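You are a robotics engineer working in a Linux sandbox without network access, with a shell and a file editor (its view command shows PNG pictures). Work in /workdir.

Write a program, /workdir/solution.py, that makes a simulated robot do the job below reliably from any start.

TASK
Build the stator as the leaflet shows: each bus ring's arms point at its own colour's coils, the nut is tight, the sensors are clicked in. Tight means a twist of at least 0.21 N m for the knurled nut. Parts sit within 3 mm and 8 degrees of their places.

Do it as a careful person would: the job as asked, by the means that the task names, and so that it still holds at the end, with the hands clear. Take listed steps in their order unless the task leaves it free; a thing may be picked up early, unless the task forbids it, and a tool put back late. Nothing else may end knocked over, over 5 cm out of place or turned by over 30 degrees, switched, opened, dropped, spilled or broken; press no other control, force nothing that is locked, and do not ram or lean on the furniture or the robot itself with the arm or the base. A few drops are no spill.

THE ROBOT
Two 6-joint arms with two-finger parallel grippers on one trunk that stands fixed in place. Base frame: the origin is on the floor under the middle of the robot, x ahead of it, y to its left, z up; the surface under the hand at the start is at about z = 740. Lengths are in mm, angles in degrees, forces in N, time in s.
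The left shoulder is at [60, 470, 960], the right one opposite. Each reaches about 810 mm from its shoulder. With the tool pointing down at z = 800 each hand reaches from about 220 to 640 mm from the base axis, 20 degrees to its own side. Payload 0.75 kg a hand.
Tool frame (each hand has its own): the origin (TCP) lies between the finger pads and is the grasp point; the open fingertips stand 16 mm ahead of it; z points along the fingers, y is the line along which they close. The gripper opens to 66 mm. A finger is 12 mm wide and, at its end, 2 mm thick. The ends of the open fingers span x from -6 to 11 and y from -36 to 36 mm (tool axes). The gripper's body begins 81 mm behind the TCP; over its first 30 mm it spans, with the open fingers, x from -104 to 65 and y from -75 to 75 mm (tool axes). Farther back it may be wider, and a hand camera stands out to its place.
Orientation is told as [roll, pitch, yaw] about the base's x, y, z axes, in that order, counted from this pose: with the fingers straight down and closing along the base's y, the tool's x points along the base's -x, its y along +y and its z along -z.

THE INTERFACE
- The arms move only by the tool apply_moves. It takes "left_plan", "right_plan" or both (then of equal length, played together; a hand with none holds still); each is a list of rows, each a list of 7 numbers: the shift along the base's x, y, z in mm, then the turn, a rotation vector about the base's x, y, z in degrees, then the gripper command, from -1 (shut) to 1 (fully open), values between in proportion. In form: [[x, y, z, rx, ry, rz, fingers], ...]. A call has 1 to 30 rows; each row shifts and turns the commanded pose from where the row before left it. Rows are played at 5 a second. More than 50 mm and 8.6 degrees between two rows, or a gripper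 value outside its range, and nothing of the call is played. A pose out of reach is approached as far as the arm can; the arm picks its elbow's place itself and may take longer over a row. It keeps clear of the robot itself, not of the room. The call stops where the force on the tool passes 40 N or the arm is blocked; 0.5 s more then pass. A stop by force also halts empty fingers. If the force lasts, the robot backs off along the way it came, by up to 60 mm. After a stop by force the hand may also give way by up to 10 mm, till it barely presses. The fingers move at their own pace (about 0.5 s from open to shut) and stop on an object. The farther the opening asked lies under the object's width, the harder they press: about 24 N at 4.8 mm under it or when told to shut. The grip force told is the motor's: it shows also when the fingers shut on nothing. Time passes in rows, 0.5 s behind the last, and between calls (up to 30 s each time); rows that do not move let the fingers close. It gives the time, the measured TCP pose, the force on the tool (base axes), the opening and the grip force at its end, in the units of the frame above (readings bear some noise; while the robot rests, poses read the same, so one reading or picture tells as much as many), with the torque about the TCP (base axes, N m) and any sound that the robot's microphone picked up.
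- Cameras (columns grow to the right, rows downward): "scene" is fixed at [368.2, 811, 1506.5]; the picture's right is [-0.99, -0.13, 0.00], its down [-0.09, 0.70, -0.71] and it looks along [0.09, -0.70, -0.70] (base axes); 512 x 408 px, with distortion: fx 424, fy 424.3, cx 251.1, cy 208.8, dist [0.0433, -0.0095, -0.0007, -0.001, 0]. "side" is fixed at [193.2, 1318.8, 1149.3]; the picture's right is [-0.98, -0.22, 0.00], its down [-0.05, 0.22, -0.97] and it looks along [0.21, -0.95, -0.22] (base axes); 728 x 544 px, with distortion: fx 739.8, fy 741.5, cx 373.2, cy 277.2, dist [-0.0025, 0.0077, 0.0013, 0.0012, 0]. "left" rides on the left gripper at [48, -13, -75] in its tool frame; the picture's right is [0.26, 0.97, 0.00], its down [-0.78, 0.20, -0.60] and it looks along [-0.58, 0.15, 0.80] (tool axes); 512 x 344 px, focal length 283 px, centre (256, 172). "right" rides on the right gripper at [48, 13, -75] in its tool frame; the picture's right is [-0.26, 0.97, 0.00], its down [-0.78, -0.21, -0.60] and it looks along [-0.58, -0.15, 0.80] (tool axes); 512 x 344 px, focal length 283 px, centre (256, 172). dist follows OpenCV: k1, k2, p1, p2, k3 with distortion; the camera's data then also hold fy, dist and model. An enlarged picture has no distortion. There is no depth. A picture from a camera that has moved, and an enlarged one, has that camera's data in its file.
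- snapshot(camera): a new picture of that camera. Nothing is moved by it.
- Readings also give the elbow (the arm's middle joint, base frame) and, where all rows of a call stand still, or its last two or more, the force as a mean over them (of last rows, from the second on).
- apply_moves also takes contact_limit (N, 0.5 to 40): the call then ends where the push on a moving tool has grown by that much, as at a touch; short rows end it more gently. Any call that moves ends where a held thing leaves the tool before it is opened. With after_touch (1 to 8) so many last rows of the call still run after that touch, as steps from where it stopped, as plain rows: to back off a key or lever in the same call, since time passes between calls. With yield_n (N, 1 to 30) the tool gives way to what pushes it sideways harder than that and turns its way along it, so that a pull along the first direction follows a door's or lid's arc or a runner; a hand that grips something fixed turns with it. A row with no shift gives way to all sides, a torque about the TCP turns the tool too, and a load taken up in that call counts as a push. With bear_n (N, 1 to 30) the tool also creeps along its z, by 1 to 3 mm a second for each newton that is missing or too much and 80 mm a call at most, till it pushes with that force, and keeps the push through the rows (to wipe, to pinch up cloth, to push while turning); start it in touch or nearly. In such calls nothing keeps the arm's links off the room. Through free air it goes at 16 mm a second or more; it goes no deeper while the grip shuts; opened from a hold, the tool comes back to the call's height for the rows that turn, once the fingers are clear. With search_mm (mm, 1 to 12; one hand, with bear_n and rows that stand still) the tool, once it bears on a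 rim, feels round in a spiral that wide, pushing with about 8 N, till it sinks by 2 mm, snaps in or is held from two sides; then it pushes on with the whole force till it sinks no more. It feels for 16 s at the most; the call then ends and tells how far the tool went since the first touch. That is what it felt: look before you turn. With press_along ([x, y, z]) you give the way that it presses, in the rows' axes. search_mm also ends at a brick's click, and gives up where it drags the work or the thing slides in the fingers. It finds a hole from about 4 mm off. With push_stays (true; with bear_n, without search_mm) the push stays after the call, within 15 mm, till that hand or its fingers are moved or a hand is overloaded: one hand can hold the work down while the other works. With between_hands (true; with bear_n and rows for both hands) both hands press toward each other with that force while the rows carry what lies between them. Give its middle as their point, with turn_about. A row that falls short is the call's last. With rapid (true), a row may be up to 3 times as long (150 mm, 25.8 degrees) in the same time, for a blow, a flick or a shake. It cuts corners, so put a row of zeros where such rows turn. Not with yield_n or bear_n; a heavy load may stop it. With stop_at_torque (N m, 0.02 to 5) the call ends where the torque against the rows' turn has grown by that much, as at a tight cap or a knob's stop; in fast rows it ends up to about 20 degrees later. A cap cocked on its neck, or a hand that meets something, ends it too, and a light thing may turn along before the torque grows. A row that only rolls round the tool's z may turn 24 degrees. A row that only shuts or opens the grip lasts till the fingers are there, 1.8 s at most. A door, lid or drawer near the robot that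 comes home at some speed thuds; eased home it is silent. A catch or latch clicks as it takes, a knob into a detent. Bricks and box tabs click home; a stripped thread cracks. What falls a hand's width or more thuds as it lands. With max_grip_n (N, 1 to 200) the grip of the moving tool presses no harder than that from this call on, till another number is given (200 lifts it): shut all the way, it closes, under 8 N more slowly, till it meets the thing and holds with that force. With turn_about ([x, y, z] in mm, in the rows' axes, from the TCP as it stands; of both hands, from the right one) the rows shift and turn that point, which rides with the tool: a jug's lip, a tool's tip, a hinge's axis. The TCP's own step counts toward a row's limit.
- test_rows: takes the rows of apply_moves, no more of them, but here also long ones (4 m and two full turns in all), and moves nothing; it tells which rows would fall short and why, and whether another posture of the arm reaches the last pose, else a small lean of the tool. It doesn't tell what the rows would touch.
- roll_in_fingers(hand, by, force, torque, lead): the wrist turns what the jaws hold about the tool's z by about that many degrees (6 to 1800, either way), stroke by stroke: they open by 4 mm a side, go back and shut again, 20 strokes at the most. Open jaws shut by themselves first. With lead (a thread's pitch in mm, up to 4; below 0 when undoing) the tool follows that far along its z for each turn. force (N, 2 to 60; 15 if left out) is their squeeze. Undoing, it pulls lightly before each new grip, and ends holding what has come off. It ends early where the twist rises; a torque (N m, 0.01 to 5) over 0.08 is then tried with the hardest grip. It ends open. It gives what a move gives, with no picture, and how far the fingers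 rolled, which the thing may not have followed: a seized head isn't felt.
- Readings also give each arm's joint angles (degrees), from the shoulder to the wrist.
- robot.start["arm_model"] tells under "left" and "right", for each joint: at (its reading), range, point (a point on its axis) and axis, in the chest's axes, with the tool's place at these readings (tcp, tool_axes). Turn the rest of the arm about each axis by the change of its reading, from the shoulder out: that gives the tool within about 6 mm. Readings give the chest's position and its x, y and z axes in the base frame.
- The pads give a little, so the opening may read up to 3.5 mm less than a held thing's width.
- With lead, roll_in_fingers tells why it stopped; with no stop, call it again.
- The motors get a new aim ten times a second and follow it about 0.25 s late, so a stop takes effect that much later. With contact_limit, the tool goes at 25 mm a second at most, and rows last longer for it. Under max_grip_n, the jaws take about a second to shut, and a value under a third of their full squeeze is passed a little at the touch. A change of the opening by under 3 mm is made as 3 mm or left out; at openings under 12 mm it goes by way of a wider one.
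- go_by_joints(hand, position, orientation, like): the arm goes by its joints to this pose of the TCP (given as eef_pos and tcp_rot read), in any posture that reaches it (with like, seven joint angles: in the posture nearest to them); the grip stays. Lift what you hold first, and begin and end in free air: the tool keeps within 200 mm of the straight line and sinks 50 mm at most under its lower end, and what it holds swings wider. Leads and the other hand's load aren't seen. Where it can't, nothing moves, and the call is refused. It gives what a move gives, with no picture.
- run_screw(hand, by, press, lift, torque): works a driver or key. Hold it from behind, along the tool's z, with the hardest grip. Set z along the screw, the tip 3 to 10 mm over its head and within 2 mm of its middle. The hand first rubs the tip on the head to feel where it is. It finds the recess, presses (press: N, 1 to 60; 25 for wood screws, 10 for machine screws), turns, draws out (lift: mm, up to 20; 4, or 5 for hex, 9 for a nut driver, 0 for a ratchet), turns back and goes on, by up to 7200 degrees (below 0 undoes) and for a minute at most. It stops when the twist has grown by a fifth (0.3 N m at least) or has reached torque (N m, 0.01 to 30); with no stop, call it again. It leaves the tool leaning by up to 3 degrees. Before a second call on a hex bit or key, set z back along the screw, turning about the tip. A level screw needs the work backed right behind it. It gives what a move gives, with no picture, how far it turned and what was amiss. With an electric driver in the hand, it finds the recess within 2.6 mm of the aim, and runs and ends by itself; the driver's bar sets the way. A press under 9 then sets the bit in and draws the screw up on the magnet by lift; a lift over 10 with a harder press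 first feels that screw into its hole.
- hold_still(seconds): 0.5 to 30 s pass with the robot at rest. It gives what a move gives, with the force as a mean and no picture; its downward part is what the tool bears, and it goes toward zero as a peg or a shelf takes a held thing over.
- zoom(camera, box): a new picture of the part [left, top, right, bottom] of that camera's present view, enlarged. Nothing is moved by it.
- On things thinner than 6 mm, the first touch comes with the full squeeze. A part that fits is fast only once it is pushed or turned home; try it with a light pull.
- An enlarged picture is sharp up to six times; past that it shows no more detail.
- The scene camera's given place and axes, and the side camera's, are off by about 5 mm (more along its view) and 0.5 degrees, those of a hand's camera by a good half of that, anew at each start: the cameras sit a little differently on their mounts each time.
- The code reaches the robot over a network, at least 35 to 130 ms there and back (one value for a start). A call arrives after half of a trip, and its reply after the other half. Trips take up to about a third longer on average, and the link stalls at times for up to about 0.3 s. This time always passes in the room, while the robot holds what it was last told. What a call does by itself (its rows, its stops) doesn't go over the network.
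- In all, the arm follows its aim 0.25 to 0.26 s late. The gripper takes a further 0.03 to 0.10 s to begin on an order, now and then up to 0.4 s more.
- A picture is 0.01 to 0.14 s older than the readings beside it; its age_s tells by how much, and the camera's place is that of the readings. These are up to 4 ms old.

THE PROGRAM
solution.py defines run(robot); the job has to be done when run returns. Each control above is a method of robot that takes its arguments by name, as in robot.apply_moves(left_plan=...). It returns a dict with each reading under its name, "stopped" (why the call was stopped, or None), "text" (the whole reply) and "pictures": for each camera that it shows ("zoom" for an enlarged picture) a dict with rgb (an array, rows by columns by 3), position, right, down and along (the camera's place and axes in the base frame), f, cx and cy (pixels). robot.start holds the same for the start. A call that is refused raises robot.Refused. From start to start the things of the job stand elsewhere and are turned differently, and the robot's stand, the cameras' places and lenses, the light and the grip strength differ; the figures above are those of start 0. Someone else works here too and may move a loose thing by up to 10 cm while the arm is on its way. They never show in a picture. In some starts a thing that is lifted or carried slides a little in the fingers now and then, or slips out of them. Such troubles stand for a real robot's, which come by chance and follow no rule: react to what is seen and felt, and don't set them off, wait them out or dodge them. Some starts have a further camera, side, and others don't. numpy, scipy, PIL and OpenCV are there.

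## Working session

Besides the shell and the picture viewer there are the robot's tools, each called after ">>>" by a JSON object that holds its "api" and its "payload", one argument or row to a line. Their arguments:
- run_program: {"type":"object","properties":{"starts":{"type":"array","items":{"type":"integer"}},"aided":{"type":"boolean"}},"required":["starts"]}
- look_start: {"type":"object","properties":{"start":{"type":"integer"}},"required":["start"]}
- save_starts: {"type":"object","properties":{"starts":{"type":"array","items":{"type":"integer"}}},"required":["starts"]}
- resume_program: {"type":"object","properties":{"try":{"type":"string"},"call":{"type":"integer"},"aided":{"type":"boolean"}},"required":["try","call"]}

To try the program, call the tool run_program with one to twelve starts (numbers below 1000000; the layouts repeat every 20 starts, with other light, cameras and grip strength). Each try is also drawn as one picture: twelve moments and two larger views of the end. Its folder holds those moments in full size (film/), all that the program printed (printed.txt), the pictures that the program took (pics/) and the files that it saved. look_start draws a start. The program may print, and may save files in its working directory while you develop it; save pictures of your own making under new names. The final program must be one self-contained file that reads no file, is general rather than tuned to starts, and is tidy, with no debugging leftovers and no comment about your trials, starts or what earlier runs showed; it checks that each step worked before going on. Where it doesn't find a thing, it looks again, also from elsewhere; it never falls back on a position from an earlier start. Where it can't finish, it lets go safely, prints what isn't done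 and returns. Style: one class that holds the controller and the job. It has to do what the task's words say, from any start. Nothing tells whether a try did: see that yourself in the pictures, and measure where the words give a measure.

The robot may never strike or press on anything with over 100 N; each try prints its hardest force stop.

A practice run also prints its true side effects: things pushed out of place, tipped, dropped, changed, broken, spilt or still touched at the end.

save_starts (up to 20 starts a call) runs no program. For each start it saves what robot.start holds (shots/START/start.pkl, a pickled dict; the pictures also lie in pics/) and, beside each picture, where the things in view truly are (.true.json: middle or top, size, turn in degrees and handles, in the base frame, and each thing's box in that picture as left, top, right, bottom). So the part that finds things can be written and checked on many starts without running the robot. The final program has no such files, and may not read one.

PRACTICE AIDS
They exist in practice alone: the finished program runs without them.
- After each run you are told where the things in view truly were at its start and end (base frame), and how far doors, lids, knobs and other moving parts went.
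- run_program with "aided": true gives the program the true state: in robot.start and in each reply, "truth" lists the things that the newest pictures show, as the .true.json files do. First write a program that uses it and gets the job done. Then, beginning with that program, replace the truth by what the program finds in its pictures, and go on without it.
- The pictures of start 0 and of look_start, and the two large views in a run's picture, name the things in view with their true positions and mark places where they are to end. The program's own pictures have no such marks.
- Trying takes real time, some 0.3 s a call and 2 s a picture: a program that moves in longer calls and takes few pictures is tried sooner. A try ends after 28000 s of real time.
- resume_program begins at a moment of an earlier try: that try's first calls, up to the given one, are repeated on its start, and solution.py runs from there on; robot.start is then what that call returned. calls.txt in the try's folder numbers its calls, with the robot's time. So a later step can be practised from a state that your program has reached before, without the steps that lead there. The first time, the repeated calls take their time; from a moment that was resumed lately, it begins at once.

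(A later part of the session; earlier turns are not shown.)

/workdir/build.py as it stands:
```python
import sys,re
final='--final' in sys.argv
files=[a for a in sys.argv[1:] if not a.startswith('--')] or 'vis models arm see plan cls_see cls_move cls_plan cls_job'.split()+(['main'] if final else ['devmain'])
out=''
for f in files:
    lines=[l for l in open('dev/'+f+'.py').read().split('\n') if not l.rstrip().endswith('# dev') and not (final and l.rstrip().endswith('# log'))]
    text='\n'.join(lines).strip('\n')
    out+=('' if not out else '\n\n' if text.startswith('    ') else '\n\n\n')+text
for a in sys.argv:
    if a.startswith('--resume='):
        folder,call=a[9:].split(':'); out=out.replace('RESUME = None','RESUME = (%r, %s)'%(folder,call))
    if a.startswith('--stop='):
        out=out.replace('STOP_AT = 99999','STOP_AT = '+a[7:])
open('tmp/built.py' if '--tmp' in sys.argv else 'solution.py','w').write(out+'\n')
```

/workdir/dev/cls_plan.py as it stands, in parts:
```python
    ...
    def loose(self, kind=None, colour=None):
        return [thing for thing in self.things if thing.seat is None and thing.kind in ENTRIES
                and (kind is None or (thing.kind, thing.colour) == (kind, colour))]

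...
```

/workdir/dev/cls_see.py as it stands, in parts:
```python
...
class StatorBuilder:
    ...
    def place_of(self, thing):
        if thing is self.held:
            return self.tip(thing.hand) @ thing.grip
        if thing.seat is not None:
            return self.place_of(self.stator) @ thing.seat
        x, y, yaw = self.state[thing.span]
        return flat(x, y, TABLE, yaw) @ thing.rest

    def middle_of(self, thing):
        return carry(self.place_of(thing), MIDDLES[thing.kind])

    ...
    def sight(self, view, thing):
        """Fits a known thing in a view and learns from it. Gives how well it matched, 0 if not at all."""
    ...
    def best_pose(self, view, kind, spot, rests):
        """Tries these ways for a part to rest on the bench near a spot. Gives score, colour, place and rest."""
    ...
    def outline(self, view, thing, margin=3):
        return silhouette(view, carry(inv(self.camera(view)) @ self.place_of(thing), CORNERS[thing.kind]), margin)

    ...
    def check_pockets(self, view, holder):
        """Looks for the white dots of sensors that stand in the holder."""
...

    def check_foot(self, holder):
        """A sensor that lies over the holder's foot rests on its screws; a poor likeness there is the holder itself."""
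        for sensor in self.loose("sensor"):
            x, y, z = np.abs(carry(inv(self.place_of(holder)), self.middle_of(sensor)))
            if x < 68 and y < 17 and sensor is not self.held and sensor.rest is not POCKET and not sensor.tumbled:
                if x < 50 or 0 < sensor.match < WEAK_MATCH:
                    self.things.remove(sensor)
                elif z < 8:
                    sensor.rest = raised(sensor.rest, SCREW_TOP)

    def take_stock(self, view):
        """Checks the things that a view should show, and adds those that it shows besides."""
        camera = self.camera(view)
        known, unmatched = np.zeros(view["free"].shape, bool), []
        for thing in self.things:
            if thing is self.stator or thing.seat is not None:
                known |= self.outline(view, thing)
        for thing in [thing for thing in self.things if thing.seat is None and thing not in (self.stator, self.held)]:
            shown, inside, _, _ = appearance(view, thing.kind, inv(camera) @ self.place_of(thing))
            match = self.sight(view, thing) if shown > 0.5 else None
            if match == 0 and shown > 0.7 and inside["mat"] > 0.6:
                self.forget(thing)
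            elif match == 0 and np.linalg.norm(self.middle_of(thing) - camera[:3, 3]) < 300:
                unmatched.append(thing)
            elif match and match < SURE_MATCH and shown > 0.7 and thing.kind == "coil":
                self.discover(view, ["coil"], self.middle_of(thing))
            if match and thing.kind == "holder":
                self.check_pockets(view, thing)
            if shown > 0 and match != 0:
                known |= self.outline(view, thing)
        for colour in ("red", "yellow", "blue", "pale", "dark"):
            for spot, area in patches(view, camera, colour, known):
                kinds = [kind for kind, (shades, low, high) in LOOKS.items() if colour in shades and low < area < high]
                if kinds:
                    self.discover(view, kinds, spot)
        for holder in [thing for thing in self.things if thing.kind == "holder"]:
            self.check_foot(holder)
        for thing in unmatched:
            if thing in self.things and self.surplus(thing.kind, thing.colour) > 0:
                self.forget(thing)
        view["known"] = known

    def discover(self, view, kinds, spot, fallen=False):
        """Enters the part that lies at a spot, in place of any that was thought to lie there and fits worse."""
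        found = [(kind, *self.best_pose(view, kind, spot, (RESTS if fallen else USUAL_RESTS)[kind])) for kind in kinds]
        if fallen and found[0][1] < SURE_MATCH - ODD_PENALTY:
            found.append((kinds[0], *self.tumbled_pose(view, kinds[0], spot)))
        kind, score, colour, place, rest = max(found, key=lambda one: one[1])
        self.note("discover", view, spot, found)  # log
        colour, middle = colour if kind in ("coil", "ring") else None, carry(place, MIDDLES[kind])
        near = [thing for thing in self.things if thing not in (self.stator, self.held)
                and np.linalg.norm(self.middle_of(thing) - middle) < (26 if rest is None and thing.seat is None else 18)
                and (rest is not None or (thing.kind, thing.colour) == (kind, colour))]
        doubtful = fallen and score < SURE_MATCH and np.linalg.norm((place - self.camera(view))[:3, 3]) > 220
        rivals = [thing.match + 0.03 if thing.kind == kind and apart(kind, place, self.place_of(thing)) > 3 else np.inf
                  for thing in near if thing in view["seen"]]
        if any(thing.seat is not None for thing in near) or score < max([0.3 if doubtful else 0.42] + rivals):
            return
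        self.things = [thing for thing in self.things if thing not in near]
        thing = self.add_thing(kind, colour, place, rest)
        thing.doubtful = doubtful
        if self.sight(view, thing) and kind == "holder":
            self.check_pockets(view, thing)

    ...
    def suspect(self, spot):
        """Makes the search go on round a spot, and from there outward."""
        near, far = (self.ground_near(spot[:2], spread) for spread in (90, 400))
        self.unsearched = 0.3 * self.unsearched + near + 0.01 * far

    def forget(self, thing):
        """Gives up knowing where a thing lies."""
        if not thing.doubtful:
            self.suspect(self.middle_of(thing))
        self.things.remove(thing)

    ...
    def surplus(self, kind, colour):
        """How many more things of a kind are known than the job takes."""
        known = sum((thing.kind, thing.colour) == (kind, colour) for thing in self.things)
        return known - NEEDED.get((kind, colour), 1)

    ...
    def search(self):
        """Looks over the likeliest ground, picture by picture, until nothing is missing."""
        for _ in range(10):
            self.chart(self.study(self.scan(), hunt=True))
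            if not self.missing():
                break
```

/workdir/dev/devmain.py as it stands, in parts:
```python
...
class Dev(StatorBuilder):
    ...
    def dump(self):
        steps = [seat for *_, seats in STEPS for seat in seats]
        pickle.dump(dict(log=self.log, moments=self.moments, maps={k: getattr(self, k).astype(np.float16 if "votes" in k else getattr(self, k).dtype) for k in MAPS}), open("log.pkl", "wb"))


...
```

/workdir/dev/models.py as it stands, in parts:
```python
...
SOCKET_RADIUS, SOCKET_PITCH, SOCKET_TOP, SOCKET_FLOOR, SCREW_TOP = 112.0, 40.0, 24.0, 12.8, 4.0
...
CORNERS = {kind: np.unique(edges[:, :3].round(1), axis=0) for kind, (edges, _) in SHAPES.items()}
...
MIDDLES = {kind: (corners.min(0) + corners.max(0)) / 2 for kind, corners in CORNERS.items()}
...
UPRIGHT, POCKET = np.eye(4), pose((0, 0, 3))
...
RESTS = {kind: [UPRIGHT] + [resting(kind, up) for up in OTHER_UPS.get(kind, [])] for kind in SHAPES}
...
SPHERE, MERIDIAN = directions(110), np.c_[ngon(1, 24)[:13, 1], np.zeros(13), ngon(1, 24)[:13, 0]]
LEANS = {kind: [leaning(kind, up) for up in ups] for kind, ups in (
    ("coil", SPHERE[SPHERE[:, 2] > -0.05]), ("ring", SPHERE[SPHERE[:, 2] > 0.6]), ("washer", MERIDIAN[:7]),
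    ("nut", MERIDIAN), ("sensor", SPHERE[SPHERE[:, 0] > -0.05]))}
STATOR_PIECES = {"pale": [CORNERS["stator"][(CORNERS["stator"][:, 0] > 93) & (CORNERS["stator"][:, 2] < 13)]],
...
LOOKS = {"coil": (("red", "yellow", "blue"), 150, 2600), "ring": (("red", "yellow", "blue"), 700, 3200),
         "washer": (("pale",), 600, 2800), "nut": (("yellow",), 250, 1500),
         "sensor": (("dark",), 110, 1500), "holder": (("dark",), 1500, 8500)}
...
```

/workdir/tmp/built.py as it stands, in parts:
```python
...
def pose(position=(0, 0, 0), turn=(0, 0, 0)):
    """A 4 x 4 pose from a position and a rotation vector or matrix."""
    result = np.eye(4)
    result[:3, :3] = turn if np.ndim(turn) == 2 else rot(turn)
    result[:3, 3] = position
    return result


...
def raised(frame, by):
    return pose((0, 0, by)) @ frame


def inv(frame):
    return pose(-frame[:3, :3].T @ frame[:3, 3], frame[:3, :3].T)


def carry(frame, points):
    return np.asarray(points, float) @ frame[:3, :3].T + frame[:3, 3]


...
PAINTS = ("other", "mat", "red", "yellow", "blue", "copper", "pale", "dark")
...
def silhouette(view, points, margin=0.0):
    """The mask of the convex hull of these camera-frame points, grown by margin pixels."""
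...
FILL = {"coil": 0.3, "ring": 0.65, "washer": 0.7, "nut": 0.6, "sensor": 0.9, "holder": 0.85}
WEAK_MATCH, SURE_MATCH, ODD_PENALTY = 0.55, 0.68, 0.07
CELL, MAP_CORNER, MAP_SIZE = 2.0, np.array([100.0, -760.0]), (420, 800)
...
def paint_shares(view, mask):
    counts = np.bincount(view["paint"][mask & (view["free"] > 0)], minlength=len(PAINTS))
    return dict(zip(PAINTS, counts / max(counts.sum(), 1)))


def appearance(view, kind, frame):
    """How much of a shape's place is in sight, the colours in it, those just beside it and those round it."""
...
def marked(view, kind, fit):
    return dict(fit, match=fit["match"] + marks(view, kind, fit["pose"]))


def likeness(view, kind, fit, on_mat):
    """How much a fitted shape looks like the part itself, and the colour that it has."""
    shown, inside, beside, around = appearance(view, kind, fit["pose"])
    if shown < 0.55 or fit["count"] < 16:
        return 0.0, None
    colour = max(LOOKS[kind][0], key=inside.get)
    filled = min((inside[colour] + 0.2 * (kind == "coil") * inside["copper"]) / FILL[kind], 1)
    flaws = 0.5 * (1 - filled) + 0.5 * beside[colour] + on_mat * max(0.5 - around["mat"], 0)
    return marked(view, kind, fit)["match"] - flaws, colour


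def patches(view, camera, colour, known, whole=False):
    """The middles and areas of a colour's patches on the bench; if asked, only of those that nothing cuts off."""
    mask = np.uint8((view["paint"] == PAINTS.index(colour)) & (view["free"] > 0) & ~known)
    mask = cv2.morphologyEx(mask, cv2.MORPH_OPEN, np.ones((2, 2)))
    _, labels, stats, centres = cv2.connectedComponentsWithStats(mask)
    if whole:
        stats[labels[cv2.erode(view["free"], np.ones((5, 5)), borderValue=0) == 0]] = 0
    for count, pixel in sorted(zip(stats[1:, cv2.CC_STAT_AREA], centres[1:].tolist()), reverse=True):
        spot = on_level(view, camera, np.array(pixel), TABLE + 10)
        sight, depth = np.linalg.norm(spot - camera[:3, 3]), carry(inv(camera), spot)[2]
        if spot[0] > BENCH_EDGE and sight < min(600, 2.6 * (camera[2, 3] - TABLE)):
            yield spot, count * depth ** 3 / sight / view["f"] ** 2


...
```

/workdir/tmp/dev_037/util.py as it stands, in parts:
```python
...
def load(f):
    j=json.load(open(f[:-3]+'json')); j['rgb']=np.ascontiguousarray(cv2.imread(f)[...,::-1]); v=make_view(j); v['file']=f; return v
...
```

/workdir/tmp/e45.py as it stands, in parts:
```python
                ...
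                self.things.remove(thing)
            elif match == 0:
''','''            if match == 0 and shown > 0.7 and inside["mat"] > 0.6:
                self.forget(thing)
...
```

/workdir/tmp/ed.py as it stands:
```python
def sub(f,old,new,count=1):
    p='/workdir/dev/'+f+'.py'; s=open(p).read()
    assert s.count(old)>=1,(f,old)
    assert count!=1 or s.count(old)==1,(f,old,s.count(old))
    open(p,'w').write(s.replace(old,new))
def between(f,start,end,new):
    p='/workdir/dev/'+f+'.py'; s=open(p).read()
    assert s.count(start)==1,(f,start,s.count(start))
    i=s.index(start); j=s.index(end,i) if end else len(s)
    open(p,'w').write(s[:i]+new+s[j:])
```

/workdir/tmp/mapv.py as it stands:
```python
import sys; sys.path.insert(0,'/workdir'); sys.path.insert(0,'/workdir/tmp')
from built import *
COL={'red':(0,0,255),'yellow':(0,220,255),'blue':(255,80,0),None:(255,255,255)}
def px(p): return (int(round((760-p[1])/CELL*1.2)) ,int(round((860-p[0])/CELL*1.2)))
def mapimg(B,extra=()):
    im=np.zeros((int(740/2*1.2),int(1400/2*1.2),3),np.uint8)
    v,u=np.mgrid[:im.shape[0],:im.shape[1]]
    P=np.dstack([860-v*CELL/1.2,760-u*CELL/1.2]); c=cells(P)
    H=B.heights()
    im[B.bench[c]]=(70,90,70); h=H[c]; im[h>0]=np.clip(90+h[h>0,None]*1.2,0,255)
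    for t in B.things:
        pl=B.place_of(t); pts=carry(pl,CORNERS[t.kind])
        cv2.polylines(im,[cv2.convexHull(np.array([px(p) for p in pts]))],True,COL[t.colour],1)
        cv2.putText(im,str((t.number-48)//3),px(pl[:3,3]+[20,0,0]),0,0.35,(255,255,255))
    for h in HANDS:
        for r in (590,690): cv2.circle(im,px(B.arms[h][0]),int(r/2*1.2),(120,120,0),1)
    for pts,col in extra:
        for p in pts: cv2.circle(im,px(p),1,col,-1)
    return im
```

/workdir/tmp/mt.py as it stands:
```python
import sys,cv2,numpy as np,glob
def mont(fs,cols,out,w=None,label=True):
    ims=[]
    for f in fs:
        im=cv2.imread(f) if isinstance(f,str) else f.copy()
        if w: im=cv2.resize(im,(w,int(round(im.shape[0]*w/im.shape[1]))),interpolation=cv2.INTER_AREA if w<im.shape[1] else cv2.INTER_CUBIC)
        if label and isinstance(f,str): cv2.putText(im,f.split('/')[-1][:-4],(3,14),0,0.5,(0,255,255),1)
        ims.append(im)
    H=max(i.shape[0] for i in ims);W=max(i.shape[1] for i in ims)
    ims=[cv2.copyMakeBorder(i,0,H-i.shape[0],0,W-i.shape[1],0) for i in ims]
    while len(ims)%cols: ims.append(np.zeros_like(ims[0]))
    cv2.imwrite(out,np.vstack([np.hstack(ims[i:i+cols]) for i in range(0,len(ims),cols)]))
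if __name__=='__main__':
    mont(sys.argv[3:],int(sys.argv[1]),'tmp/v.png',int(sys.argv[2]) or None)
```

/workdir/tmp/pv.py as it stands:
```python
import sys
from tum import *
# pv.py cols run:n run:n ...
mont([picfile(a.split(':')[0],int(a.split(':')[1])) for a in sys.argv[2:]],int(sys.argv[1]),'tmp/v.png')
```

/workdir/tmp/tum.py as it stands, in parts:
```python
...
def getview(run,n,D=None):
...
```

```bash
cd /workdir; grep -B22 "not seen on its seat" runs/038_start157/out.txt | head -9 | cut -c1-150; python3 tmp/pv.py 3 038_start157:96 038_start157:97 038_start157:98 038_start133:89 038_start133:95 038_start133:103; awk '$1>1250 && $1<1680' runs/038_start153/out.txt | grep "discover\|view" | sed 's/missing.*//' | cut -c1-130 | head -60
```

```text
 959.7   view 96 left tip [369.9 246.3 800.9] seen 2 missing []
 961.0     aligned sensor#14 [-0.4  0.9 -1.1 -0.1 -0.2  0.3]
 961.9     press 21.0 5 0 1.1 [-0.8  1.3  1.1  0.1  0.1 -0.2] [-9.1, 7.7, 14.1]
 964.3     press 21.0 5 1.5 1.1 [ 0.1  1.3  1.1  0.1  0.  -0.1] [-7.1, 5.6, 10.6]
 967.1     press 21.0 5 2.5 0.6 [ 2.1  0.1  0.6  0.1 -0.1  0. ] [-6.3, 4.5, 7.9]
 971.4     press 21.0 5 3.5 0.5 [ 1.9  0.8  0.5  0.1 -0.2 -0.3] [-4.2, 4.5, 8.3]
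 972.5     grip 97 sensor#14 0.91 45 [-8.1 -0.1 -0.2  0.2 12.6 -1. ]
 972.5     sight 97 stator#7 0.57 725 [ 0.3 -0.2 -0.1 -0.  -0.   0.1] 0
 972.5   view 97 left tip [368.6 247.1 796.4] seen 2 missing []
1256.1   view 132 right tip [ 466.  -579.5  936. ] seen 0 
1261.7   view 133 left tip [551.5 468.4 937. ] seen 1 
1268.3     discover 134 [ 631. -392.] sensor dark -0.08 sensor dark 0.23 tumbled [ 625. -366.  749.] up [ 0.9 -0.4 -0. ]
1268.3   view 134 right tip [ 482.4 -468.   938.6] seen 0 
1273.7   view 135 right tip [ 289.9 -337.2  939.3] seen 1 
1277.2     discover 136 [ 629. -403.] sensor dark 0.25 sensor dark 0.37 tumbled [ 637. -382.  754.] up [ 0.9 -0.3 -0.2]
1277.2   view 136 right tip [ 549.9 -467.9  941.1] seen 2 
1281.2   view 137 right tip [ 629.3 -416.9  804.5] seen 0 
1281.2     discover 137 [ 644. -410.] sensor dark -0.41 sensor dark -0.06 tumbled [ 619. -392.  759.] up [ 0.8  0.5 -0.3]
1287.0     discover 138 [ 242. -118.] sensor dark -0.19 sensor dark -0.04 tumbled [ 238. -124.  754.] up [ 0.1 -1.  -0.1]
1287.0   view 138 right tip [ 233.5 -172.1  937.9] seen 0 
1295.1     discover 139 [284. 851.] sensor dark -0.06 sensor dark 0.26 tumbled [295. 833. 771.] up [ 0.6 -0.3 -0.8]
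1295.1   view 139 left tip [422.7 679.3 940.4] seen 0 
1302.3   view 140 left tip [484.7 224.  942. ] seen 2 
1310.9   view 141 right tip [ 403.9 -121.5  939.2] seen 1 
1314.6   view 142 right tip [ 310.3 -541.4  941.6] seen 0 
1320.6   view 143 left tip [389.2 382.7 940.9] seen 1 
1323.6     discover 144 [783. 553.] sensor dark 0.07 sensor dark 0.01 tumbled [741. 554. 759.] up [-0.  -1.  -0.2]
1323.6   view 144 left tip [534.9 596.9 941.6] seen 0 
1330.4   view 145 left tip [483.9 223.6 940.5] seen 1 
1333.8   view 146 left tip [229.2 175.5 942.8] seen 1 
1340.2     discover 147 [ 441. -540.] sensor dark -0.50 sensor dark -0.10 tumbled [ 435. -572.  774.] up [-0.   0.5 -0.9]
1340.2   view 147 right tip [ 484.3 -716.   939. ] seen 0 
1347.5     discover 148 [ 399. -507.] sensor dark -0.41 sensor dark 0.17 tumbled [ 397. -541.  757.] up [ 0.9 -0.  -0.3]
1347.5   view 148 right tip [ 424.6 -678.4  943.6] seen 0 
1352.4     discover 149 [ 299. -408.] sensor dark -0.27 sensor dark -0.10 tumbled [ 303. -419.  746.] up [ 0.6 -0.4  0.6]
1352.4     discover 149 [ 639. -415.] sensor dark 0.10 sensor dark -0.02 tumbled [ 621. -424.  748.] up [-0. -1.  0.]
1352.4   view 149 right tip [ 284.6 -599.2  941.4] seen 0 
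1359.7   view 150 right tip [ 398.5 -472.1  937.9] seen 0 
1363.7   view 151 right tip [ 550.9 -472.1  942.8] seen 0 
1367.9   view 152 right tip [ 355.  -642.3  938.2] seen 0 
1373.0     discover 153 [564. -50.] sensor dark 0.35
1373.0   view 153 right tip [ 483.2 -225.2  940. ] seen 0 
1376.2   view 154 right tip [301.6 -46.3 940.2] seen 2 
1380.2   view 155 right tip [ 535.7 -344.3  941.3] seen 0 
1383.4   view 156 right tip [ 357.8 -172.7  941.8] seen 1 
1387.1   view 157 right tip [ 287.1 -602.9  940.7] seen 0 
1393.7   view 158 left tip [405.3 122.7 942.6] seen 1 
1400.3   view 159 right tip [ 468.2 -578.   943. ] seen 0 
1404.6   view 160 right tip [ 533.9 -340.9  942.3] seen 1 
1408.4     discover 161 [ 241. -128.] sensor dark -0.19 sensor dark -0.12 tumbled [ 245. -130.  764.] up [ 0.1 -0.9 -0.5]
1408.4   view 161 right tip [ 232.6 -176.5  938.7] seen 0 
1417.0     discover 162 [504. 329.] sensor dark -0.11 sensor dark 0.16 tumbled [478. 329. 770.] up [ 0.7  0.1 -0.7]
1417.0     discover 162 [401. 300.] sensor dark -0.20 sensor dark 0.01 tumbled [387. 302. 763.] up [ 0.1 -0.9 -0.4]
1417.0   view 162 left tip [465.1 363.5 938.5] seen 1 
1423.7   view 163 left tip [227.1 175.7 941.4] seen 1 
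1430.4     discover 164 [ 626. -403.] sensor dark 0.20 sensor dark 0.32 tumbled [ 610. -410.  747.] up [0.2 0.9 0.4]
1430.4   view 164 right tip [ 551.1 -467.4  937.5] seen 1 
1440.0   view 165 right tip [ 625.2 -409.3  814.3] seen 0 
1440.0     discover 165 [ 625. -411.] sensor dark -0.25 sensor dark -0.22 tumbled [ 613. -416.  748.] up [0.7 0.7 0.1]
1446.1   view 166 right tip [ 311.  -535.8  939.8] seen 0 
1449.6   view 167 right tip [ 300.  -231.3  938.3] seen 1 
1453.0   view 168 right tip [ 407.1 -124.9  941.5] seen 1 
1457.2     discover 169 [ 700. -418.] sensor dark 0.04 sensor dark -0.13 tumbled [ 683. -425.  767.] up [ 0.7  0.5 -0.6]
1457.2   view 169 right tip [ 534.2 -595.8  941.1] seen 0 
1464.7   view 170 left tip [467.6 360.4 942.8] seen 1 
1469.2     discover 171 [522. 320.] sensor dark -0.28 sensor dark 0.12 tumbled [522. 320. 777.] up [ 0.1 -0.9 -0.4]
1469.2   view 171 left tip [534.5 344.3 939.7] seen 1 
1479.2   view 172 right tip [ 485.5 -713.7  936.8] seen 0 
1482.8     discover 173 [ 528. -394.] sensor dark 0.22 sensor dark 0.29 tumbled [ 508. -397.  771.] up [ 0.6 -0.1 -0.8]
```

View /workdir/tmp/v.png

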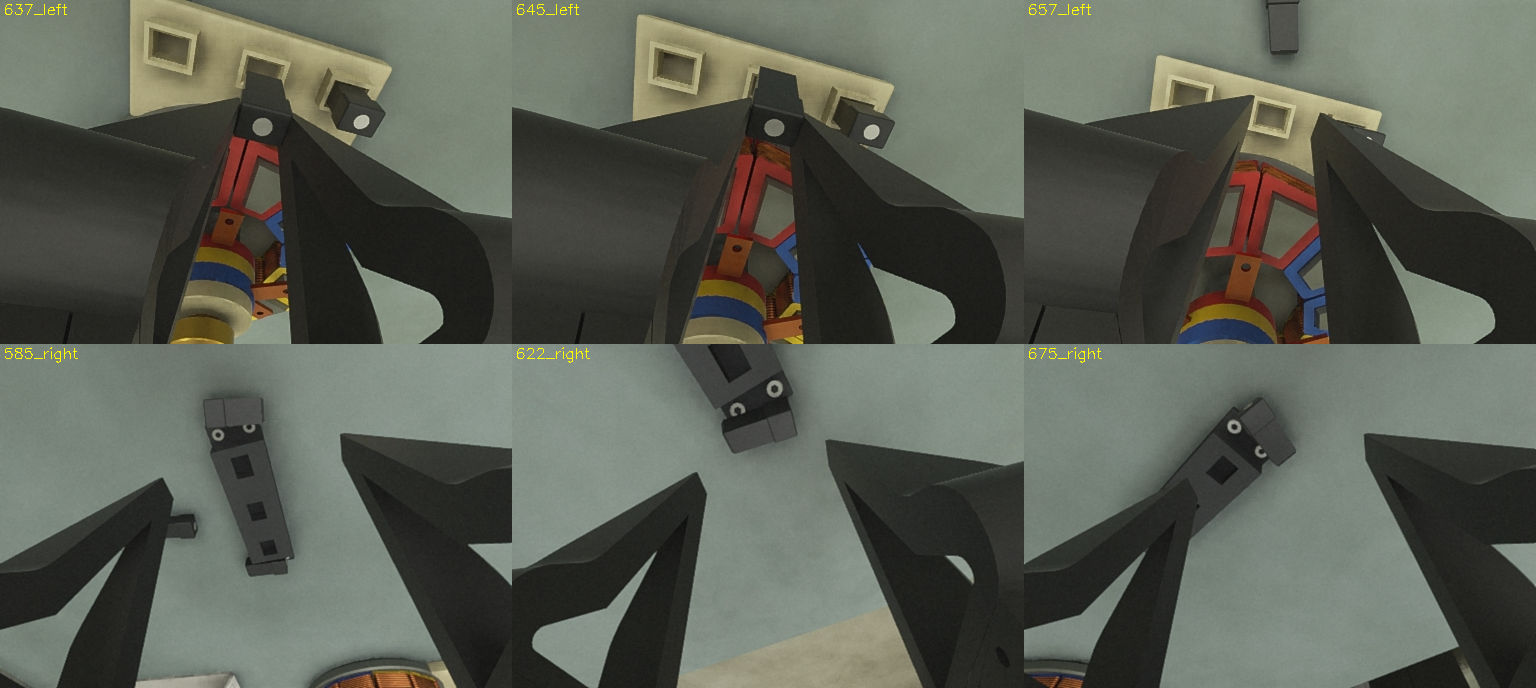

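```bash
cd /workdir; cat > tmp/he.py <<'E'
from tum import *
import os,sys,re
from multiprocessing import Pool
def work(run):
    rows=[]
    D=pickle.load(open(f'runs/{run}/log.pkl','rb'))
    t=open(f'runs/{run}/out.txt').read()
    # views before the first sensor grip
    m=re.search(r'shut \w+ sensor',t); last=int(re.findall(r' view (\d+)',t[:m.start()])[-1]) if m else 999
    got=0
    for e in D['log']:
        if e['what']!='view' or e['n']>last: continue
        H=[x for x in e['things'] if x[0]=='holder' and x[3]]
        if not H or any(x[5] for x in e['things']): continue
        hp=H[0][2]
        if np.linalg.norm(hp[:3,3]-e['camera'][:3,3])>430: continue
        got+=1
        if got>6: break
        B,v=getview(run,e['n'],D); cam=e['camera']
        hold=silhouette(v,carry(inv(cam)@hp,CORNERS['holder']),0)
        for end in (-1,1):
            spot=carry(hp,(end*64,0,8))
            if appearance(v,'sensor',inv(cam)@pose(spot-[0,0,17]))[0]<0.6: continue
            s,c,pl,rest=B.best_pose(v,'sensor',spot,RESTS['sensor'][1:])
            fr=inv(cam)@pl
            shown,ins,bes,aro=appearance(v,'sensor',fr)
            if shown<0.55: continue
            sil=silhouette(v,carry(fr,CORNERS['sensor']),0)
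            over=(sil&hold).sum()/max(sil.sum(),1)
            out=sil&~silhouette(v,carry(inv(cam)@hp,CORNERS['holder']),1)
            dk=paint_shares(v,out)['dark']*out.sum()/max(sil.sum(),1)
            rows.append((run,e['n'],end,s,bes['dark'],aro['mat'],over,dk,np.linalg.norm(fr[:3,3]),carry(inv(hp)@pl,MIDDLES['sensor'])[:2]))
    return rows
if __name__=='__main__':
    runs=sorted(os.path.basename(r) for r in glob.glob('runs/037_*')+glob.glob('runs/038_*')+glob.glob('runs/035_*'))
    with Pool(2) as p: R=sum(p.map(work,runs),[])
    pickle.dump(R,open('tmp/he.pkl','wb'))
E
time python3 tmp/he.py; python3 - <<'E'
import pickle,numpy as np
R=pickle.load(open('/workdir/tmp/he.pkl','rb'))
from collections import defaultdict
G=defaultdict(list)
for r in R: G[int(r[0].split('start')[1])%20].append(r)
for k in sorted(G):
    g=G[k]
    if k in (13,17):
        for r in g: print(k,r[0][4:],r[1],r[2],*['%.2f'%x for x in r[3:8]],'%.0f'%r[8],r[9].round())
    else:
        r=max(g,key=lambda r:r[3]); print(k,len(g),'max',r[0][4:],r[1],r[2],*['%.2f'%x for x in r[3:8]],'%.0f'%r[8],r[9].round(),'| max dk %.2f'%max(r[7] for r in g))
E
```

```text
0 3 max start120 6 -1 0.49 0.30 0.73 0.90 0.00 355 [-56.  -2.] | max dk 0.00
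1 6 max start101 6 1 0.45 0.29 0.74 0.85 0.00 389 [56. -2.] | max dk 0.00
2 7 max start102 3 1 0.55 0.41 0.67 0.99 0.00 412 [53. -0.] | max dk 0.00
3 18 max start103 7 -1 0.54 0.29 0.74 0.89 0.00 415 [-56.  -0.] | max dk 0.00
4 4 max start104 6 -1 0.58 0.29 0.74 0.92 0.00 388 [-56.  -1.] | max dk 0.00
5 6 max start105 6 1 0.47 0.28 0.74 0.87 0.00 418 [56. -1.] | max dk 0.00
6 11 max start126 6 1 0.54 0.29 0.71 0.88 0.00 417 [57. -3.] | max dk 0.00
7 21 max start107 6 1 0.57 0.36 0.66 0.86 0.00 415 [57. -0.] | max dk 0.30
8 19 max start108 6 1 0.60 0.29 0.74 0.90 0.00 413 [57. -2.] | max dk 0.00
9 14 max start109 6 -1 0.54 0.30 0.72 0.87 0.00 414 [-56.  -1.] | max dk 0.00
10 16 max start130 9 1 0.58 0.28 0.74 0.90 0.00 369 [56. -2.] | max dk 0.00
11 11 max start131 6 1 0.49 0.28 0.74 0.89 0.00 420 [57. -3.] | max dk 0.00
12 11 max start112 6 1 0.58 0.29 0.74 0.89 0.00 422 [57. -3.] | max dk 0.00
13 start113 1 1 0.68 0.37 0.70 0.72 0.13 427 [ 57. -11.]
13 start113 5 -1 0.33 0.27 0.77 0.31 0.55 340 [-69.   3.]
13 start113 13 -1 0.37 0.23 0.74 0.19 0.64 410 [-70.   2.]
13 start113 13 1 0.82 0.40 0.67 0.66 0.18 417 [ 58. -11.]
13 start113 40 -1 0.22 0.54 0.58 0.79 0.18 280 [-44.  12.]
13 start113 40 1 0.45 0.69 0.48 0.72 0.21 269 [ 56. -12.]
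13 start113 83 -1 0.36 0.26 0.76 0.26 0.60 313 [-69.   5.]
13 start113 83 1 0.45 0.36 0.70 0.47 0.36 371 [61. -8.]
13 start113 89 -1 0.41 0.27 0.77 0.09 0.68 340 [-71.   4.]
13 start113 89 1 0.82 0.38 0.69 0.56 0.31 359 [59. -9.]
13 start133 1 1 0.72 0.38 0.69 0.71 0.15 427 [ 57. -11.]
13 start133 5 -1 0.34 0.27 0.77 0.31 0.53 339 [-69.   3.]
13 start133 38 -1 0.21 0.41 0.68 0.37 0.48 309 [-64.   7.]
13 start133 38 1 0.59 0.58 0.54 0.72 0.19 270 [ 57. -12.]
13 start133 72 -1 0.30 0.51 0.53 0.54 0.31 352 [-62.   7.]
13 start133 72 1 0.11 0.95 0.25 0.77 0.00 274 [ 53. -10.]
13 start133 88 -1 0.50 0.53 0.58 0.52 0.34 434 [-62.   1.]
13 start133 88 1 0.80 0.39 0.69 0.66 0.17 419 [ 58. -10.]
13 start153 1 1 0.68 0.38 0.69 0.71 0.14 427 [ 56. -12.]
13 start153 5 -1 0.26 0.26 0.77 0.27 0.50 338 [-70.   3.]
13 start153 38 -1 0.19 0.40 0.68 0.39 0.46 306 [-64.   6.]
13 start153 38 1 0.40 0.72 0.46 0.73 0.22 264 [ 56. -12.]
14 12 max start134 7 1 0.57 0.30 0.74 0.87 0.00 415 [57. -3.] | max dk 0.00
15 10 max start115 19 1 0.51 0.35 0.58 0.96 0.00 384 [48. 12.] | max dk 0.00
16 8 max start116 20 1 0.66 0.35 0.69 0.99 0.00 378 [48. 11.] | max dk 0.00
17 start117 1 -1 0.79 0.31 0.69 0.33 0.45 456 [-65.   4.]
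17 start117 1 1 0.54 0.40 0.69 1.00 0.00 418 [51. -0.]
17 start117 5 -1 0.78 0.27 0.75 0.62 0.26 351 [-62.   5.]
17 start117 23 1 0.56 0.32 0.55 0.92 0.00 371 [ 49. -12.]
17 start117 48 -1 0.41 0.32 0.71 0.34 0.43 353 [-73.   5.]
17 start117 48 1 0.38 0.44 0.52 1.00 0.00 258 [50. -2.]
17 start117 53 1 0.07 0.34 0.69 0.80 0.00 238 [46. 12.]
17 start117 77 -1 0.76 0.31 0.71 0.27 0.54 337 [-71.   4.]
17 start117 77 1 0.33 0.34 0.72 0.94 0.00 248 [57. -1.]
17 start137 1 -1 0.71 0.23 0.77 0.32 0.43 457 [-65.   4.]
17 start137 1 1 0.50 0.37 0.70 0.99 0.00 419 [51. -1.]
17 start137 5 -1 0.84 0.28 0.75 0.64 0.24 341 [-62.   5.]
17 start137 7 -1 0.80 0.25 0.76 0.62 0.27 412 [-62.   4.]
17 start137 56 -1 0.33 0.32 0.71 0.43 0.36 340 [-63.   6.]
17 start137 56 1 0.36 0.42 0.52 0.98 0.00 251 [54. -0.]
17 start137 61 1 0.15 0.33 0.67 0.79 0.00 232 [45. 12.]
17 start137 102 -1 0.88 0.30 0.72 0.57 0.34 375 [-63.   4.]
17 start137 102 1 0.24 0.25 0.76 0.57 0.00 400 [61. -1.]
17 start157 1 -1 0.80 0.23 0.78 0.33 0.45 452 [-65.   4.]
17 start157 1 1 0.49 0.39 0.68 0.99 0.00 413 [51.  0.]
17 start157 3 -1 0.82 0.30 0.68 0.31 0.47 461 [-66.   4.]
17 start157 3 1 0.51 0.27 0.75 0.87 0.00 417 [59. -0.]
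17 start157 5 -1 0.86 0.26 0.75 0.64 0.23 347 [-62.   5.]
17 start157 6 -1 0.87 0.25 0.76 0.63 0.26 414 [-62.   4.]
17 start157 47 -1 0.42 0.36 0.69 0.39 0.45 343 [-72.   4.]
17 start157 47 1 0.39 0.31 0.60 0.99 0.00 233 [53. -0.]
17 start157 52 1 0.14 0.34 0.68 0.78 0.00 234 [46. 12.]
18 8 max start118 6 -1 0.41 0.36 0.61 0.94 0.00 417 [-55.  -1.] | max dk 0.11
19 8 max start119 7 1 0.60 0.29 0.74 0.91 0.00 421 [56. -0.] | max dk 0.00
real	0m27.310s
user	0m46.737s
sys	0m2.411s
```

```bash
cd /workdir/tmp; grep -n "^PAINTS" ../dev/vis.py; grep -n "def silhouette" -A16 ../dev/vis.py; cat > e52.py <<'E'
from ed import *
sub('models','''    ("coil", SPHERE[SPHERE[:, 2] > -0.05]), ("ring", SPHERE[SPHERE[:, 2] > 0.6]), ("washer", MERIDIAN[:7]),
    ("nut", MERIDIAN), ("sensor", SPHERE[SPHERE[:, 0] > -0.05]))}''','''    ("coil", SPHERE[SPHERE @ (0, -1, 1) > -0.07]), ("ring", SPHERE[SPHERE[:, 2] > 0.6]), ("washer", MERIDIAN[:7]),
    ("nut", MERIDIAN), ("sensor", SPHERE[SPHERE @ (-1, 1, 0) > -0.07]))}''')
sub('vis','"dark", "pale")' if '"dark", "pale")' in open('../dev/vis.py').read() else 'XXX','"dark", "pale", "holder")') if False else None
E
python3 e52.py
```

```text
142:PAINTS = ("other", "mat", "red", "yellow", "blue", "copper", "pale", "dark")
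289:def silhouette(view, points, margin=0.0):
290-    """The mask of the convex hull of these camera-frame points, grown by margin pixels."""
291-    mask = np.zeros(view["free"].shape, np.uint8)
292-    hull = cv2.convexHull(np.round(8 * project(view, points).clip(-3000, 3000)).astype(np.int32))
293-    cv2.fillConvexPoly(mask, hull, 1, shift=3)
294-    if margin:
295-        cv2.polylines(mask, [hull], True, 1, int(2 * margin), shift=3)
296-    return mask > 0
297-
298-
299-def paint(view, mat):
300-    """Sorts the pixels by colour, taking the bench mat's colour as neutral."""
301-    ratio = np.log((cv2.GaussianBlur(view["image"], (0, 0), 0.8) + 4) / (mat + 4))
302-    red, blue, light = ratio[..., 0] - ratio[..., 1], ratio[..., 2] - ratio[..., 1], ratio.max(2)
303-    tests = {"blue": (blue > 0.25) & (red < 0.05), "red": (red > 0.4) & (blue > -0.4 * red),
304-             "yellow": (blue < -0.3) & (red < -0.55 * blue), "copper": red > 0.28,
305-             "dark": light < np.where(red + blue > 0.08, -0.22, -0.42),
```

```bash
cd /workdir/tmp; cat > e53.py <<'E'
from ed import *
sub('vis','"copper", "pale", "dark")','"copper", "pale", "dark", "holder")')
between('see','def likeness(','def patches(','''def likeness(view, kind, fit, on_mat):
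    """How much a fitted shape looks like the part itself, and the colour that it has."""
    shown, inside, beside, around = appearance(view, kind, fit["pose"])
    if shown < 0.55 or fit["count"] < 16 or (kind == "sensor" and inside["dark"] < OWN_DARK):
        return 0.0, None
    colour = max(LOOKS[kind][0], key=inside.get)
    filled = inside[colour] + 0.2 * (kind == "coil") * inside["copper"] + (kind == "sensor") * inside["holder"]
    flaws = 0.5 * max(1 - filled / FILL[kind], 0) + 0.5 * beside[colour]
    return marked(view, kind, fit)["match"] - flaws - on_mat * max(0.5 - around["mat"] - around["holder"], 0), colour


''')
sub('see','WEAK_MATCH, SURE_MATCH, ODD_PENALTY = 0.55, 0.68, 0.07','WEAK_MATCH, SURE_MATCH, ODD_PENALTY, OWN_DARK = 0.55, 0.68, 0.07, 0.08')
between('cls_see','    def check_foot(','    def take_stock(','''    def check_holder(self, view, holder):
        """Tells the holder's own dark from that of sensors, and looks for those in its pockets and at its ends."""
        camera, seen = self.camera(view), holder in view["seen"]
        if seen:
            self.check_pockets(view, holder)
        margin = 1 + view["f"] / np.linalg.norm(self.middle_of(holder) - camera[:3, 3])
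        own = self.outline(view, holder, margin) & (view["paint"] == PAINTS.index("dark"))
        view["paint"][own] = PAINTS.index("holder")
        for end in (-64, 64):
            if seen and self.surplus("sensor", None) < 0:
                self.discover(view, ["sensor"], carry(self.place_of(holder), (end, 0, 8)))
        for sensor in self.loose("sensor"):
            x, y, z = np.abs(carry(inv(self.place_of(holder)), self.middle_of(sensor)))
            if x < 68 and y < 17 and sensor is not self.held and sensor.rest is not POCKET and not sensor.tumbled:
                shown, inside, _, _ = appearance(view, "sensor", inv(camera) @ self.place_of(sensor))
                if x < 50 or (seen and shown > 0.7 and inside["dark"] < OWN_DARK and sensor.match < SURE_MATCH):
                    self.things.remove(sensor)
                elif z < 8:
                    sensor.rest = raised(sensor.rest, SCREW_TOP)

''')
sub('cls_see','''            if match and thing.kind == "holder":
                self.check_pockets(view, thing)
''','')
sub('cls_see','''        for colour in ("red", "yellow", "blue", "pale", "dark"):''','''        for holder in [thing for thing in self.things if thing.kind == "holder"]:
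            self.check_holder(view, holder)
        for colour in ("red", "yellow", "blue", "pale", "dark"):''')
sub('cls_see','''        for holder in [thing for thing in self.things if thing.kind == "holder"]:
            self.check_foot(holder)
''','')
sub('cls_see','''        if self.sight(view, thing) and kind == "holder":
            self.check_pockets(view, thing)''','''        if self.sight(view, thing) and kind == "holder":
            self.check_holder(view, thing)''')
E
python3 e53.py; cd ..; python3 build.py --tmp; sed -n '/def take_stock/,/def hunt/p' dev/cls_see.py; ls tmp/*.py | tr '\n' ' '
```

```text
    def take_stock(self, view):
        """Checks the things that a view should show, and adds those that it shows besides."""
        camera = self.camera(view)
        known, unmatched = np.zeros(view["free"].shape, bool), []
        for thing in self.things:
            if thing is self.stator or thing.seat is not None:
                known |= self.outline(view, thing)
        for thing in [thing for thing in self.things if thing.seat is None and thing not in (self.stator, self.held)]:
            shown, inside, _, _ = appearance(view, thing.kind, inv(camera) @ self.place_of(thing))
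            match = self.sight(view, thing) if shown > 0.5 else None
            if match == 0 and shown > 0.7 and inside["mat"] > 0.6:
                self.forget(thing)
            elif match == 0 and np.linalg.norm(self.middle_of(thing) - camera[:3, 3]) < 300:
                unmatched.append(thing)
            elif match and match < SURE_MATCH and shown > 0.7 and thing.kind == "coil":
                self.discover(view, ["coil"], self.middle_of(thing))
            if shown > 0 and match != 0:
                known |= self.outline(view, thing)
        for holder in [thing for thing in self.things if thing.kind == "holder"]:
            self.check_holder(view, holder)
        for colour in ("red", "yellow", "blue", "pale", "dark"):
            for spot, area in patches(view, camera, colour, known):
                kinds = [kind for kind, (shades, low, high) in LOOKS.items() if colour in shades and low < area < high]
                if kinds:
                    self.discover(view, kinds, spot)
        for thing in unmatched:
            if thing in self.things and self.surplus(thing.kind, thing.colour) > 0:
                self.forget(thing)
        view["known"] = known

    def discover(self, view, kinds, spot, fallen=False):
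        """Enters the part that lies at a spot, in place of any that was thought to lie there and fits worse."""
        found = [(kind, *self.best_pose(view, kind, spot, (RESTS if fallen else USUAL_RESTS)[kind])) for kind in kinds]
        if fallen and found[0][1] < SURE_MATCH - ODD_PENALTY:
            found.append((kinds[0], *self.tumbled_pose(view, kinds[0], spot)))
        kind, score, colour, place, rest = max(found, key=lambda one: one[1])
        self.note("discover", view, spot, found)  # log
        colour, middle = colour if kind in ("coil", "ring") else None, carry(place, MIDDLES[kind])
        near = [thing for thing in self.things if thing not in (self.stator, self.held)
                and np.linalg.norm(self.middle_of(thing) - middle) < (26 if rest is None and thing.seat is None else 18)
                and (rest is not None or (thing.kind, thing.colour) == (kind, colour))]
        doubtful = fallen and score < SURE_MATCH and np.linalg.norm((place - self.camera(view))[:3, 3]) > 220
        rivals = [thing.match + 0.03 if thing.kind == kind and apart(kind, place, self.place_of(thing)) > 3 else np.inf
                  for thing in near if thing in view["seen"]]
        if any(thing.seat is not None for thing in near) or score < max([0.3 if doubtful else 0.42] + rivals):
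            return
        self.things = [thing for thing in self.things if thing not in near]
        thing = self.add_thing(kind, colour, place, rest)
        thing.doubtful = doubtful
        if self.sight(view, thing) and kind == "holder":
            self.check_holder(view, thing)

    def hunt(self, view):
tmp/a1.py tmp/a2.py tmp/a3.py tmp/a4.py tmp/a5.py tmp/a6.py tmp/a7.py tmp/a8.py tmp/a9.py tmp/arms.py tmp/b1.py tmp/built.py tmp/built_old.py tmp/c1.py tmp/c2.py tmp/d1.py tmp/d2.py tmp/d3.py tmp/drift.py tmp/e1.py tmp/e2.py tmp/e3.py tmp/e4.py tmp/e40.py tmp/e41.py tmp/e42.py tmp/e43.py tmp/e44.py tmp/e45.py tmp/e46.py tmp/e47.py tmp/e48.py tmp/e49.py tmp/e5.py tmp/e50.py tmp/e51.py tmp/e52.py tmp/e53.py tmp/ed.py tmp/f1.py tmp/f2.py tmp/f3.py tmp/f4.py tmp/fl.py tmp/g1.py tmp/g2.py tmp/g3.py tmp/g4.py tmp/g5.py tmp/g6.py tmp/g7.py tmp/h1.py tmp/h2.py tmp/h3.py tmp/he.py tmp/lay.py tmp/leaf.py tmp/lint.py tmp/mapv.py tmp/mnt.py tmp/mont.py tmp/mt.py tmp/mv.py tmp/pd.py tmp/pv.py tmp/q1.py tmp/q2.py tmp/q3.py tmp/q4.py tmp/q5.py tmp/q6.py tmp/q7.py tmp/q8.py tmp/resurvey.py tmp/sds.py tmp/simplan.py tmp/sol_012.py tmp/sst.py tmp/t1.py tmp/t2.py tmp/t3.py tmp/t4.py tmp/t41.py tmp/t42.py tmp/t5.py tmp/t6.py tmp/t7.py tmp/t8.py tmp/t9.py tmp/top.py tmp/tum.py tmp/w.py 
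```

```bash
cd /workdir/tmp; cat > e54.py <<'E'
from ed import *
sub('cls_see','''            elif match == 0 and np.linalg.norm(self.middle_of(thing) - camera[:3, 3]) < 300:
''','''            elif match == 0:
''')
sub('cls_see','''        for holder in [thing for thing in self.things if thing.kind == "holder"]:
            self.check_holder''','''        for holder in [thing for thing in self.things if thing.kind == "holder" and thing not in unmatched]:
            self.check_holder''')
sub('cls_see','''            if thing in self.things and self.surplus(thing.kind, thing.colour) > 0:
''','''            close = np.linalg.norm(self.middle_of(thing) - camera[:3, 3]) < 300
            if close and thing in self.things and self.surplus(thing.kind, thing.colour) > 0:
''')
sub('cls_see','''            self.suspect(self.middle_of(thing))
        self.things.remove(thing)''','''            self.suspect(self.middle_of(thing))
        self.things = [other for other in self.things if other is not thing]''')
E
python3 e54.py; cd ..; python3 build.py --tmp; cat tmp/resurvey.py
```

```text
from tum import *
import sys,io,contextlib
def one(run):
    D=pickle.load(open(f'runs/{run}/log.pkl','rb')); B=revive(run,min(D['moments'])); old=[(t.kind,t.colour,B.place_of(t)) for t in B.things]
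    n0=B.pics; B.things=[];B.stator=None;B.state=np.zeros(48);B.covariance=np.diag(np.tile(np.r_[ERROR_SPREAD, SLACK_SPREAD], 2) ** 2)
    B.mat_votes, B.pale_votes = np.zeros(MAP_SIZE), np.zeros(MAP_SIZE); B.backdrop=np.zeros(MAP_SIZE,np.float32); B.bench=np.zeros(MAP_SIZE,bool); B.reply={'clock':0}
    t0=time.time(); out=io.StringIO()
    with contextlib.redirect_stdout(out):
      for e in [e for e in D['log'] if e['what']=='view' and e['n']<=n0]:
        f=picfile(run,e['n']); j=json.load(open(f[:-3]+'json')); j['rgb']=np.ascontiguousarray(cv2.imread(f)[...,::-1]); v=make_view(j); h=e['hand']
        v.update(hand=h,opening=e['opening'],seen=[],n=e['n'],joints=inverse(B.arms[h],v['pose']@inv(B.told[h])))
        B.chart(B.study(v,hunt=e['n']>8))
        if e['n']>=8 and not B.missing(): break
    new=[(t.kind,t.colour,B.place_of(t),t.match) for t in B.things]
    d=lambda k,c,p,L:min([apart(k,p,x[2]) for x in L if x[:2]==(k,c)],default=99)
    print(run,'views',e['n'],'/',n0,'missing',B.missing(),'%.0fs'%(time.time()-t0),'| new:',[(k,c,p[:3,3].round().tolist(),round(m,2),round(d(k,c,p,old))) for k,c,p,m in new if d(k,c,p,old)>5],'| gone:',[(k,c,p[:3,3].round().tolist()) for k,c,p in old if d(k,c,p,new)>5],flush=True)
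    open('tmp/rs_'+run+'.txt','w').write(out.getvalue())
for r in sys.argv[1:]: one(r)
```

```bash
cd /workdir; ls runs | grep "^03[578]_" > tmp/list.txt; (python3 tmp/resurvey.py $(sed -n '1~2p' tmp/list.txt) > tmp/r1.txt 2>&1 &  python3 tmp/resurvey.py $(sed -n '2~2p' tmp/list.txt) > tmp/r2.txt 2>&1; wait); sort tmp/r1.txt tmp/r2.txt | cut -c1-260
```

```text
035_start101 views 10 / 10 missing [] 19s | new: [] | gone: []
035_start102 views 9 / 9 missing [] 12s | new: [] | gone: []
035_start103 views 13 / 13 missing [] 21s | new: [] | gone: [('sensor', None, [589.0, -153.0, 745.0])]
035_start104 views 10 / 10 missing [] 14s | new: [] | gone: []
035_start105 views 9 / 9 missing [] 11s | new: [] | gone: [('sensor', None, [570.0, -171.0, 747.0])]
035_start106 views 8 / 8 missing [] 13s | new: [] | gone: []
035_start107 views 9 / 9 missing [] 11s | new: [] | gone: []
035_start108 views 9 / 9 missing [] 11s | new: [] | gone: [('sensor', None, [552.0, -251.0, 745.0])]
035_start109 views 9 / 9 missing [] 12s | new: [('sensor', None, [574.0, -167.0, 749.0], 0.77, 88)] | gone: []
035_start111 views 8 / 8 missing [] 9s | new: [] | gone: []
035_start114 views 8 / 8 missing [] 8s | new: [] | gone: []
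035_start120 views 8 / 8 missing [] 9s | new: [] | gone: []
037_start110 views 9 / 9 missing [] 9s | new: [] | gone: []
037_start112 views 8 / 8 missing [] 9s | new: [] | gone: []
037_start113 views 9 / 13 missing [] 10s | new: [('sensor', None, [579.0, -54.0, 749.0], 0.88, 80), ('sensor', None, [535.0, -177.0, 745.0], 0.49, 9)] | gone: [('sensor', None, [476.0, 485.0, 771.0]), ('sensor', None, [531.0, -176.0, 750.0])]
037_start115 views 8 / 8 missing [] 8s | new: [] | gone: []
037_start116 views 9 / 9 missing [] 13s | new: [] | gone: []
037_start117 views 10 / 12 missing [] 16s | new: [('sensor', None, [573.0, -163.0, 749.0], 0.92, 104)] | gone: [('sensor', None, [490.0, 500.0, 735.0])]
037_start118 views 9 / 9 missing [] 15s | new: [] | gone: []
037_start119 views 9 / 9 missing [] 11s | new: [] | gone: []
037_start123 views 15 / 15 missing [] 15s | new: [] | gone: []
037_start126 views 8 / 8 missing [] 11s | new: [] | gone: []
037_start127 views 9 / 9 missing [] 10s | new: [] | gone: []
037_start128 views 8 / 8 missing [] 9s | new: [] | gone: []
038_start129 views 9 / 9 missing [] 11s | new: [] | gone: []
038_start130 views 11 / 11 missing [] 12s | new: [] | gone: []
038_start131 views 8 / 8 missing [] 12s | new: [] | gone: []
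038_start132 views 8 / 8 missing [] 11s | new: [] | gone: []
038_start133 views 9 / 12 missing [] 12s | new: [('sensor', None, [577.0, -56.0, 749.0], 0.91, 80), ('sensor', None, [533.0, -179.0, 745.0], 0.53, 100)] | gone: [('sensor', None, [343.0, 571.0, 741.0]), ('sensor', None, [459.0, 577.0, 773.0])]
038_start134 views 9 / 9 missing [] 12s | new: [] | gone: []
038_start135 views 9 / 9 missing [] 9s | new: [] | gone: []
038_start137 views 10 / 13 missing [] 22s | new: [('sensor', None, [651.0, -82.0, 745.0], 0.73, 11)] | gone: [('sensor', None, [651.0, -48.0, 745.0])]
038_start147 views 9 / 15 missing [] 13s | new: [('sensor', None, [610.0, -218.0, 745.0], 0.0, 48)] | gone: [('sensor', None, [431.0, -542.0, 754.0])]
038_start148 views 8 / 8 missing [] 12s | new: [] | gone: []
038_start153 views 9 / 12 missing [] 13s | new: [('sensor', None, [576.0, -57.0, 749.0], 0.88, 81), ('sensor', None, [531.0, -180.0, 745.0], 0.48, 99)] | gone: [('sensor', None, [341.0, 582.0, 741.0]), ('sensor', None, [455.0, 579.0, 766.0])]
038_start157 views 10 / 10 missing [] 18s | new: [] | gone: []
```

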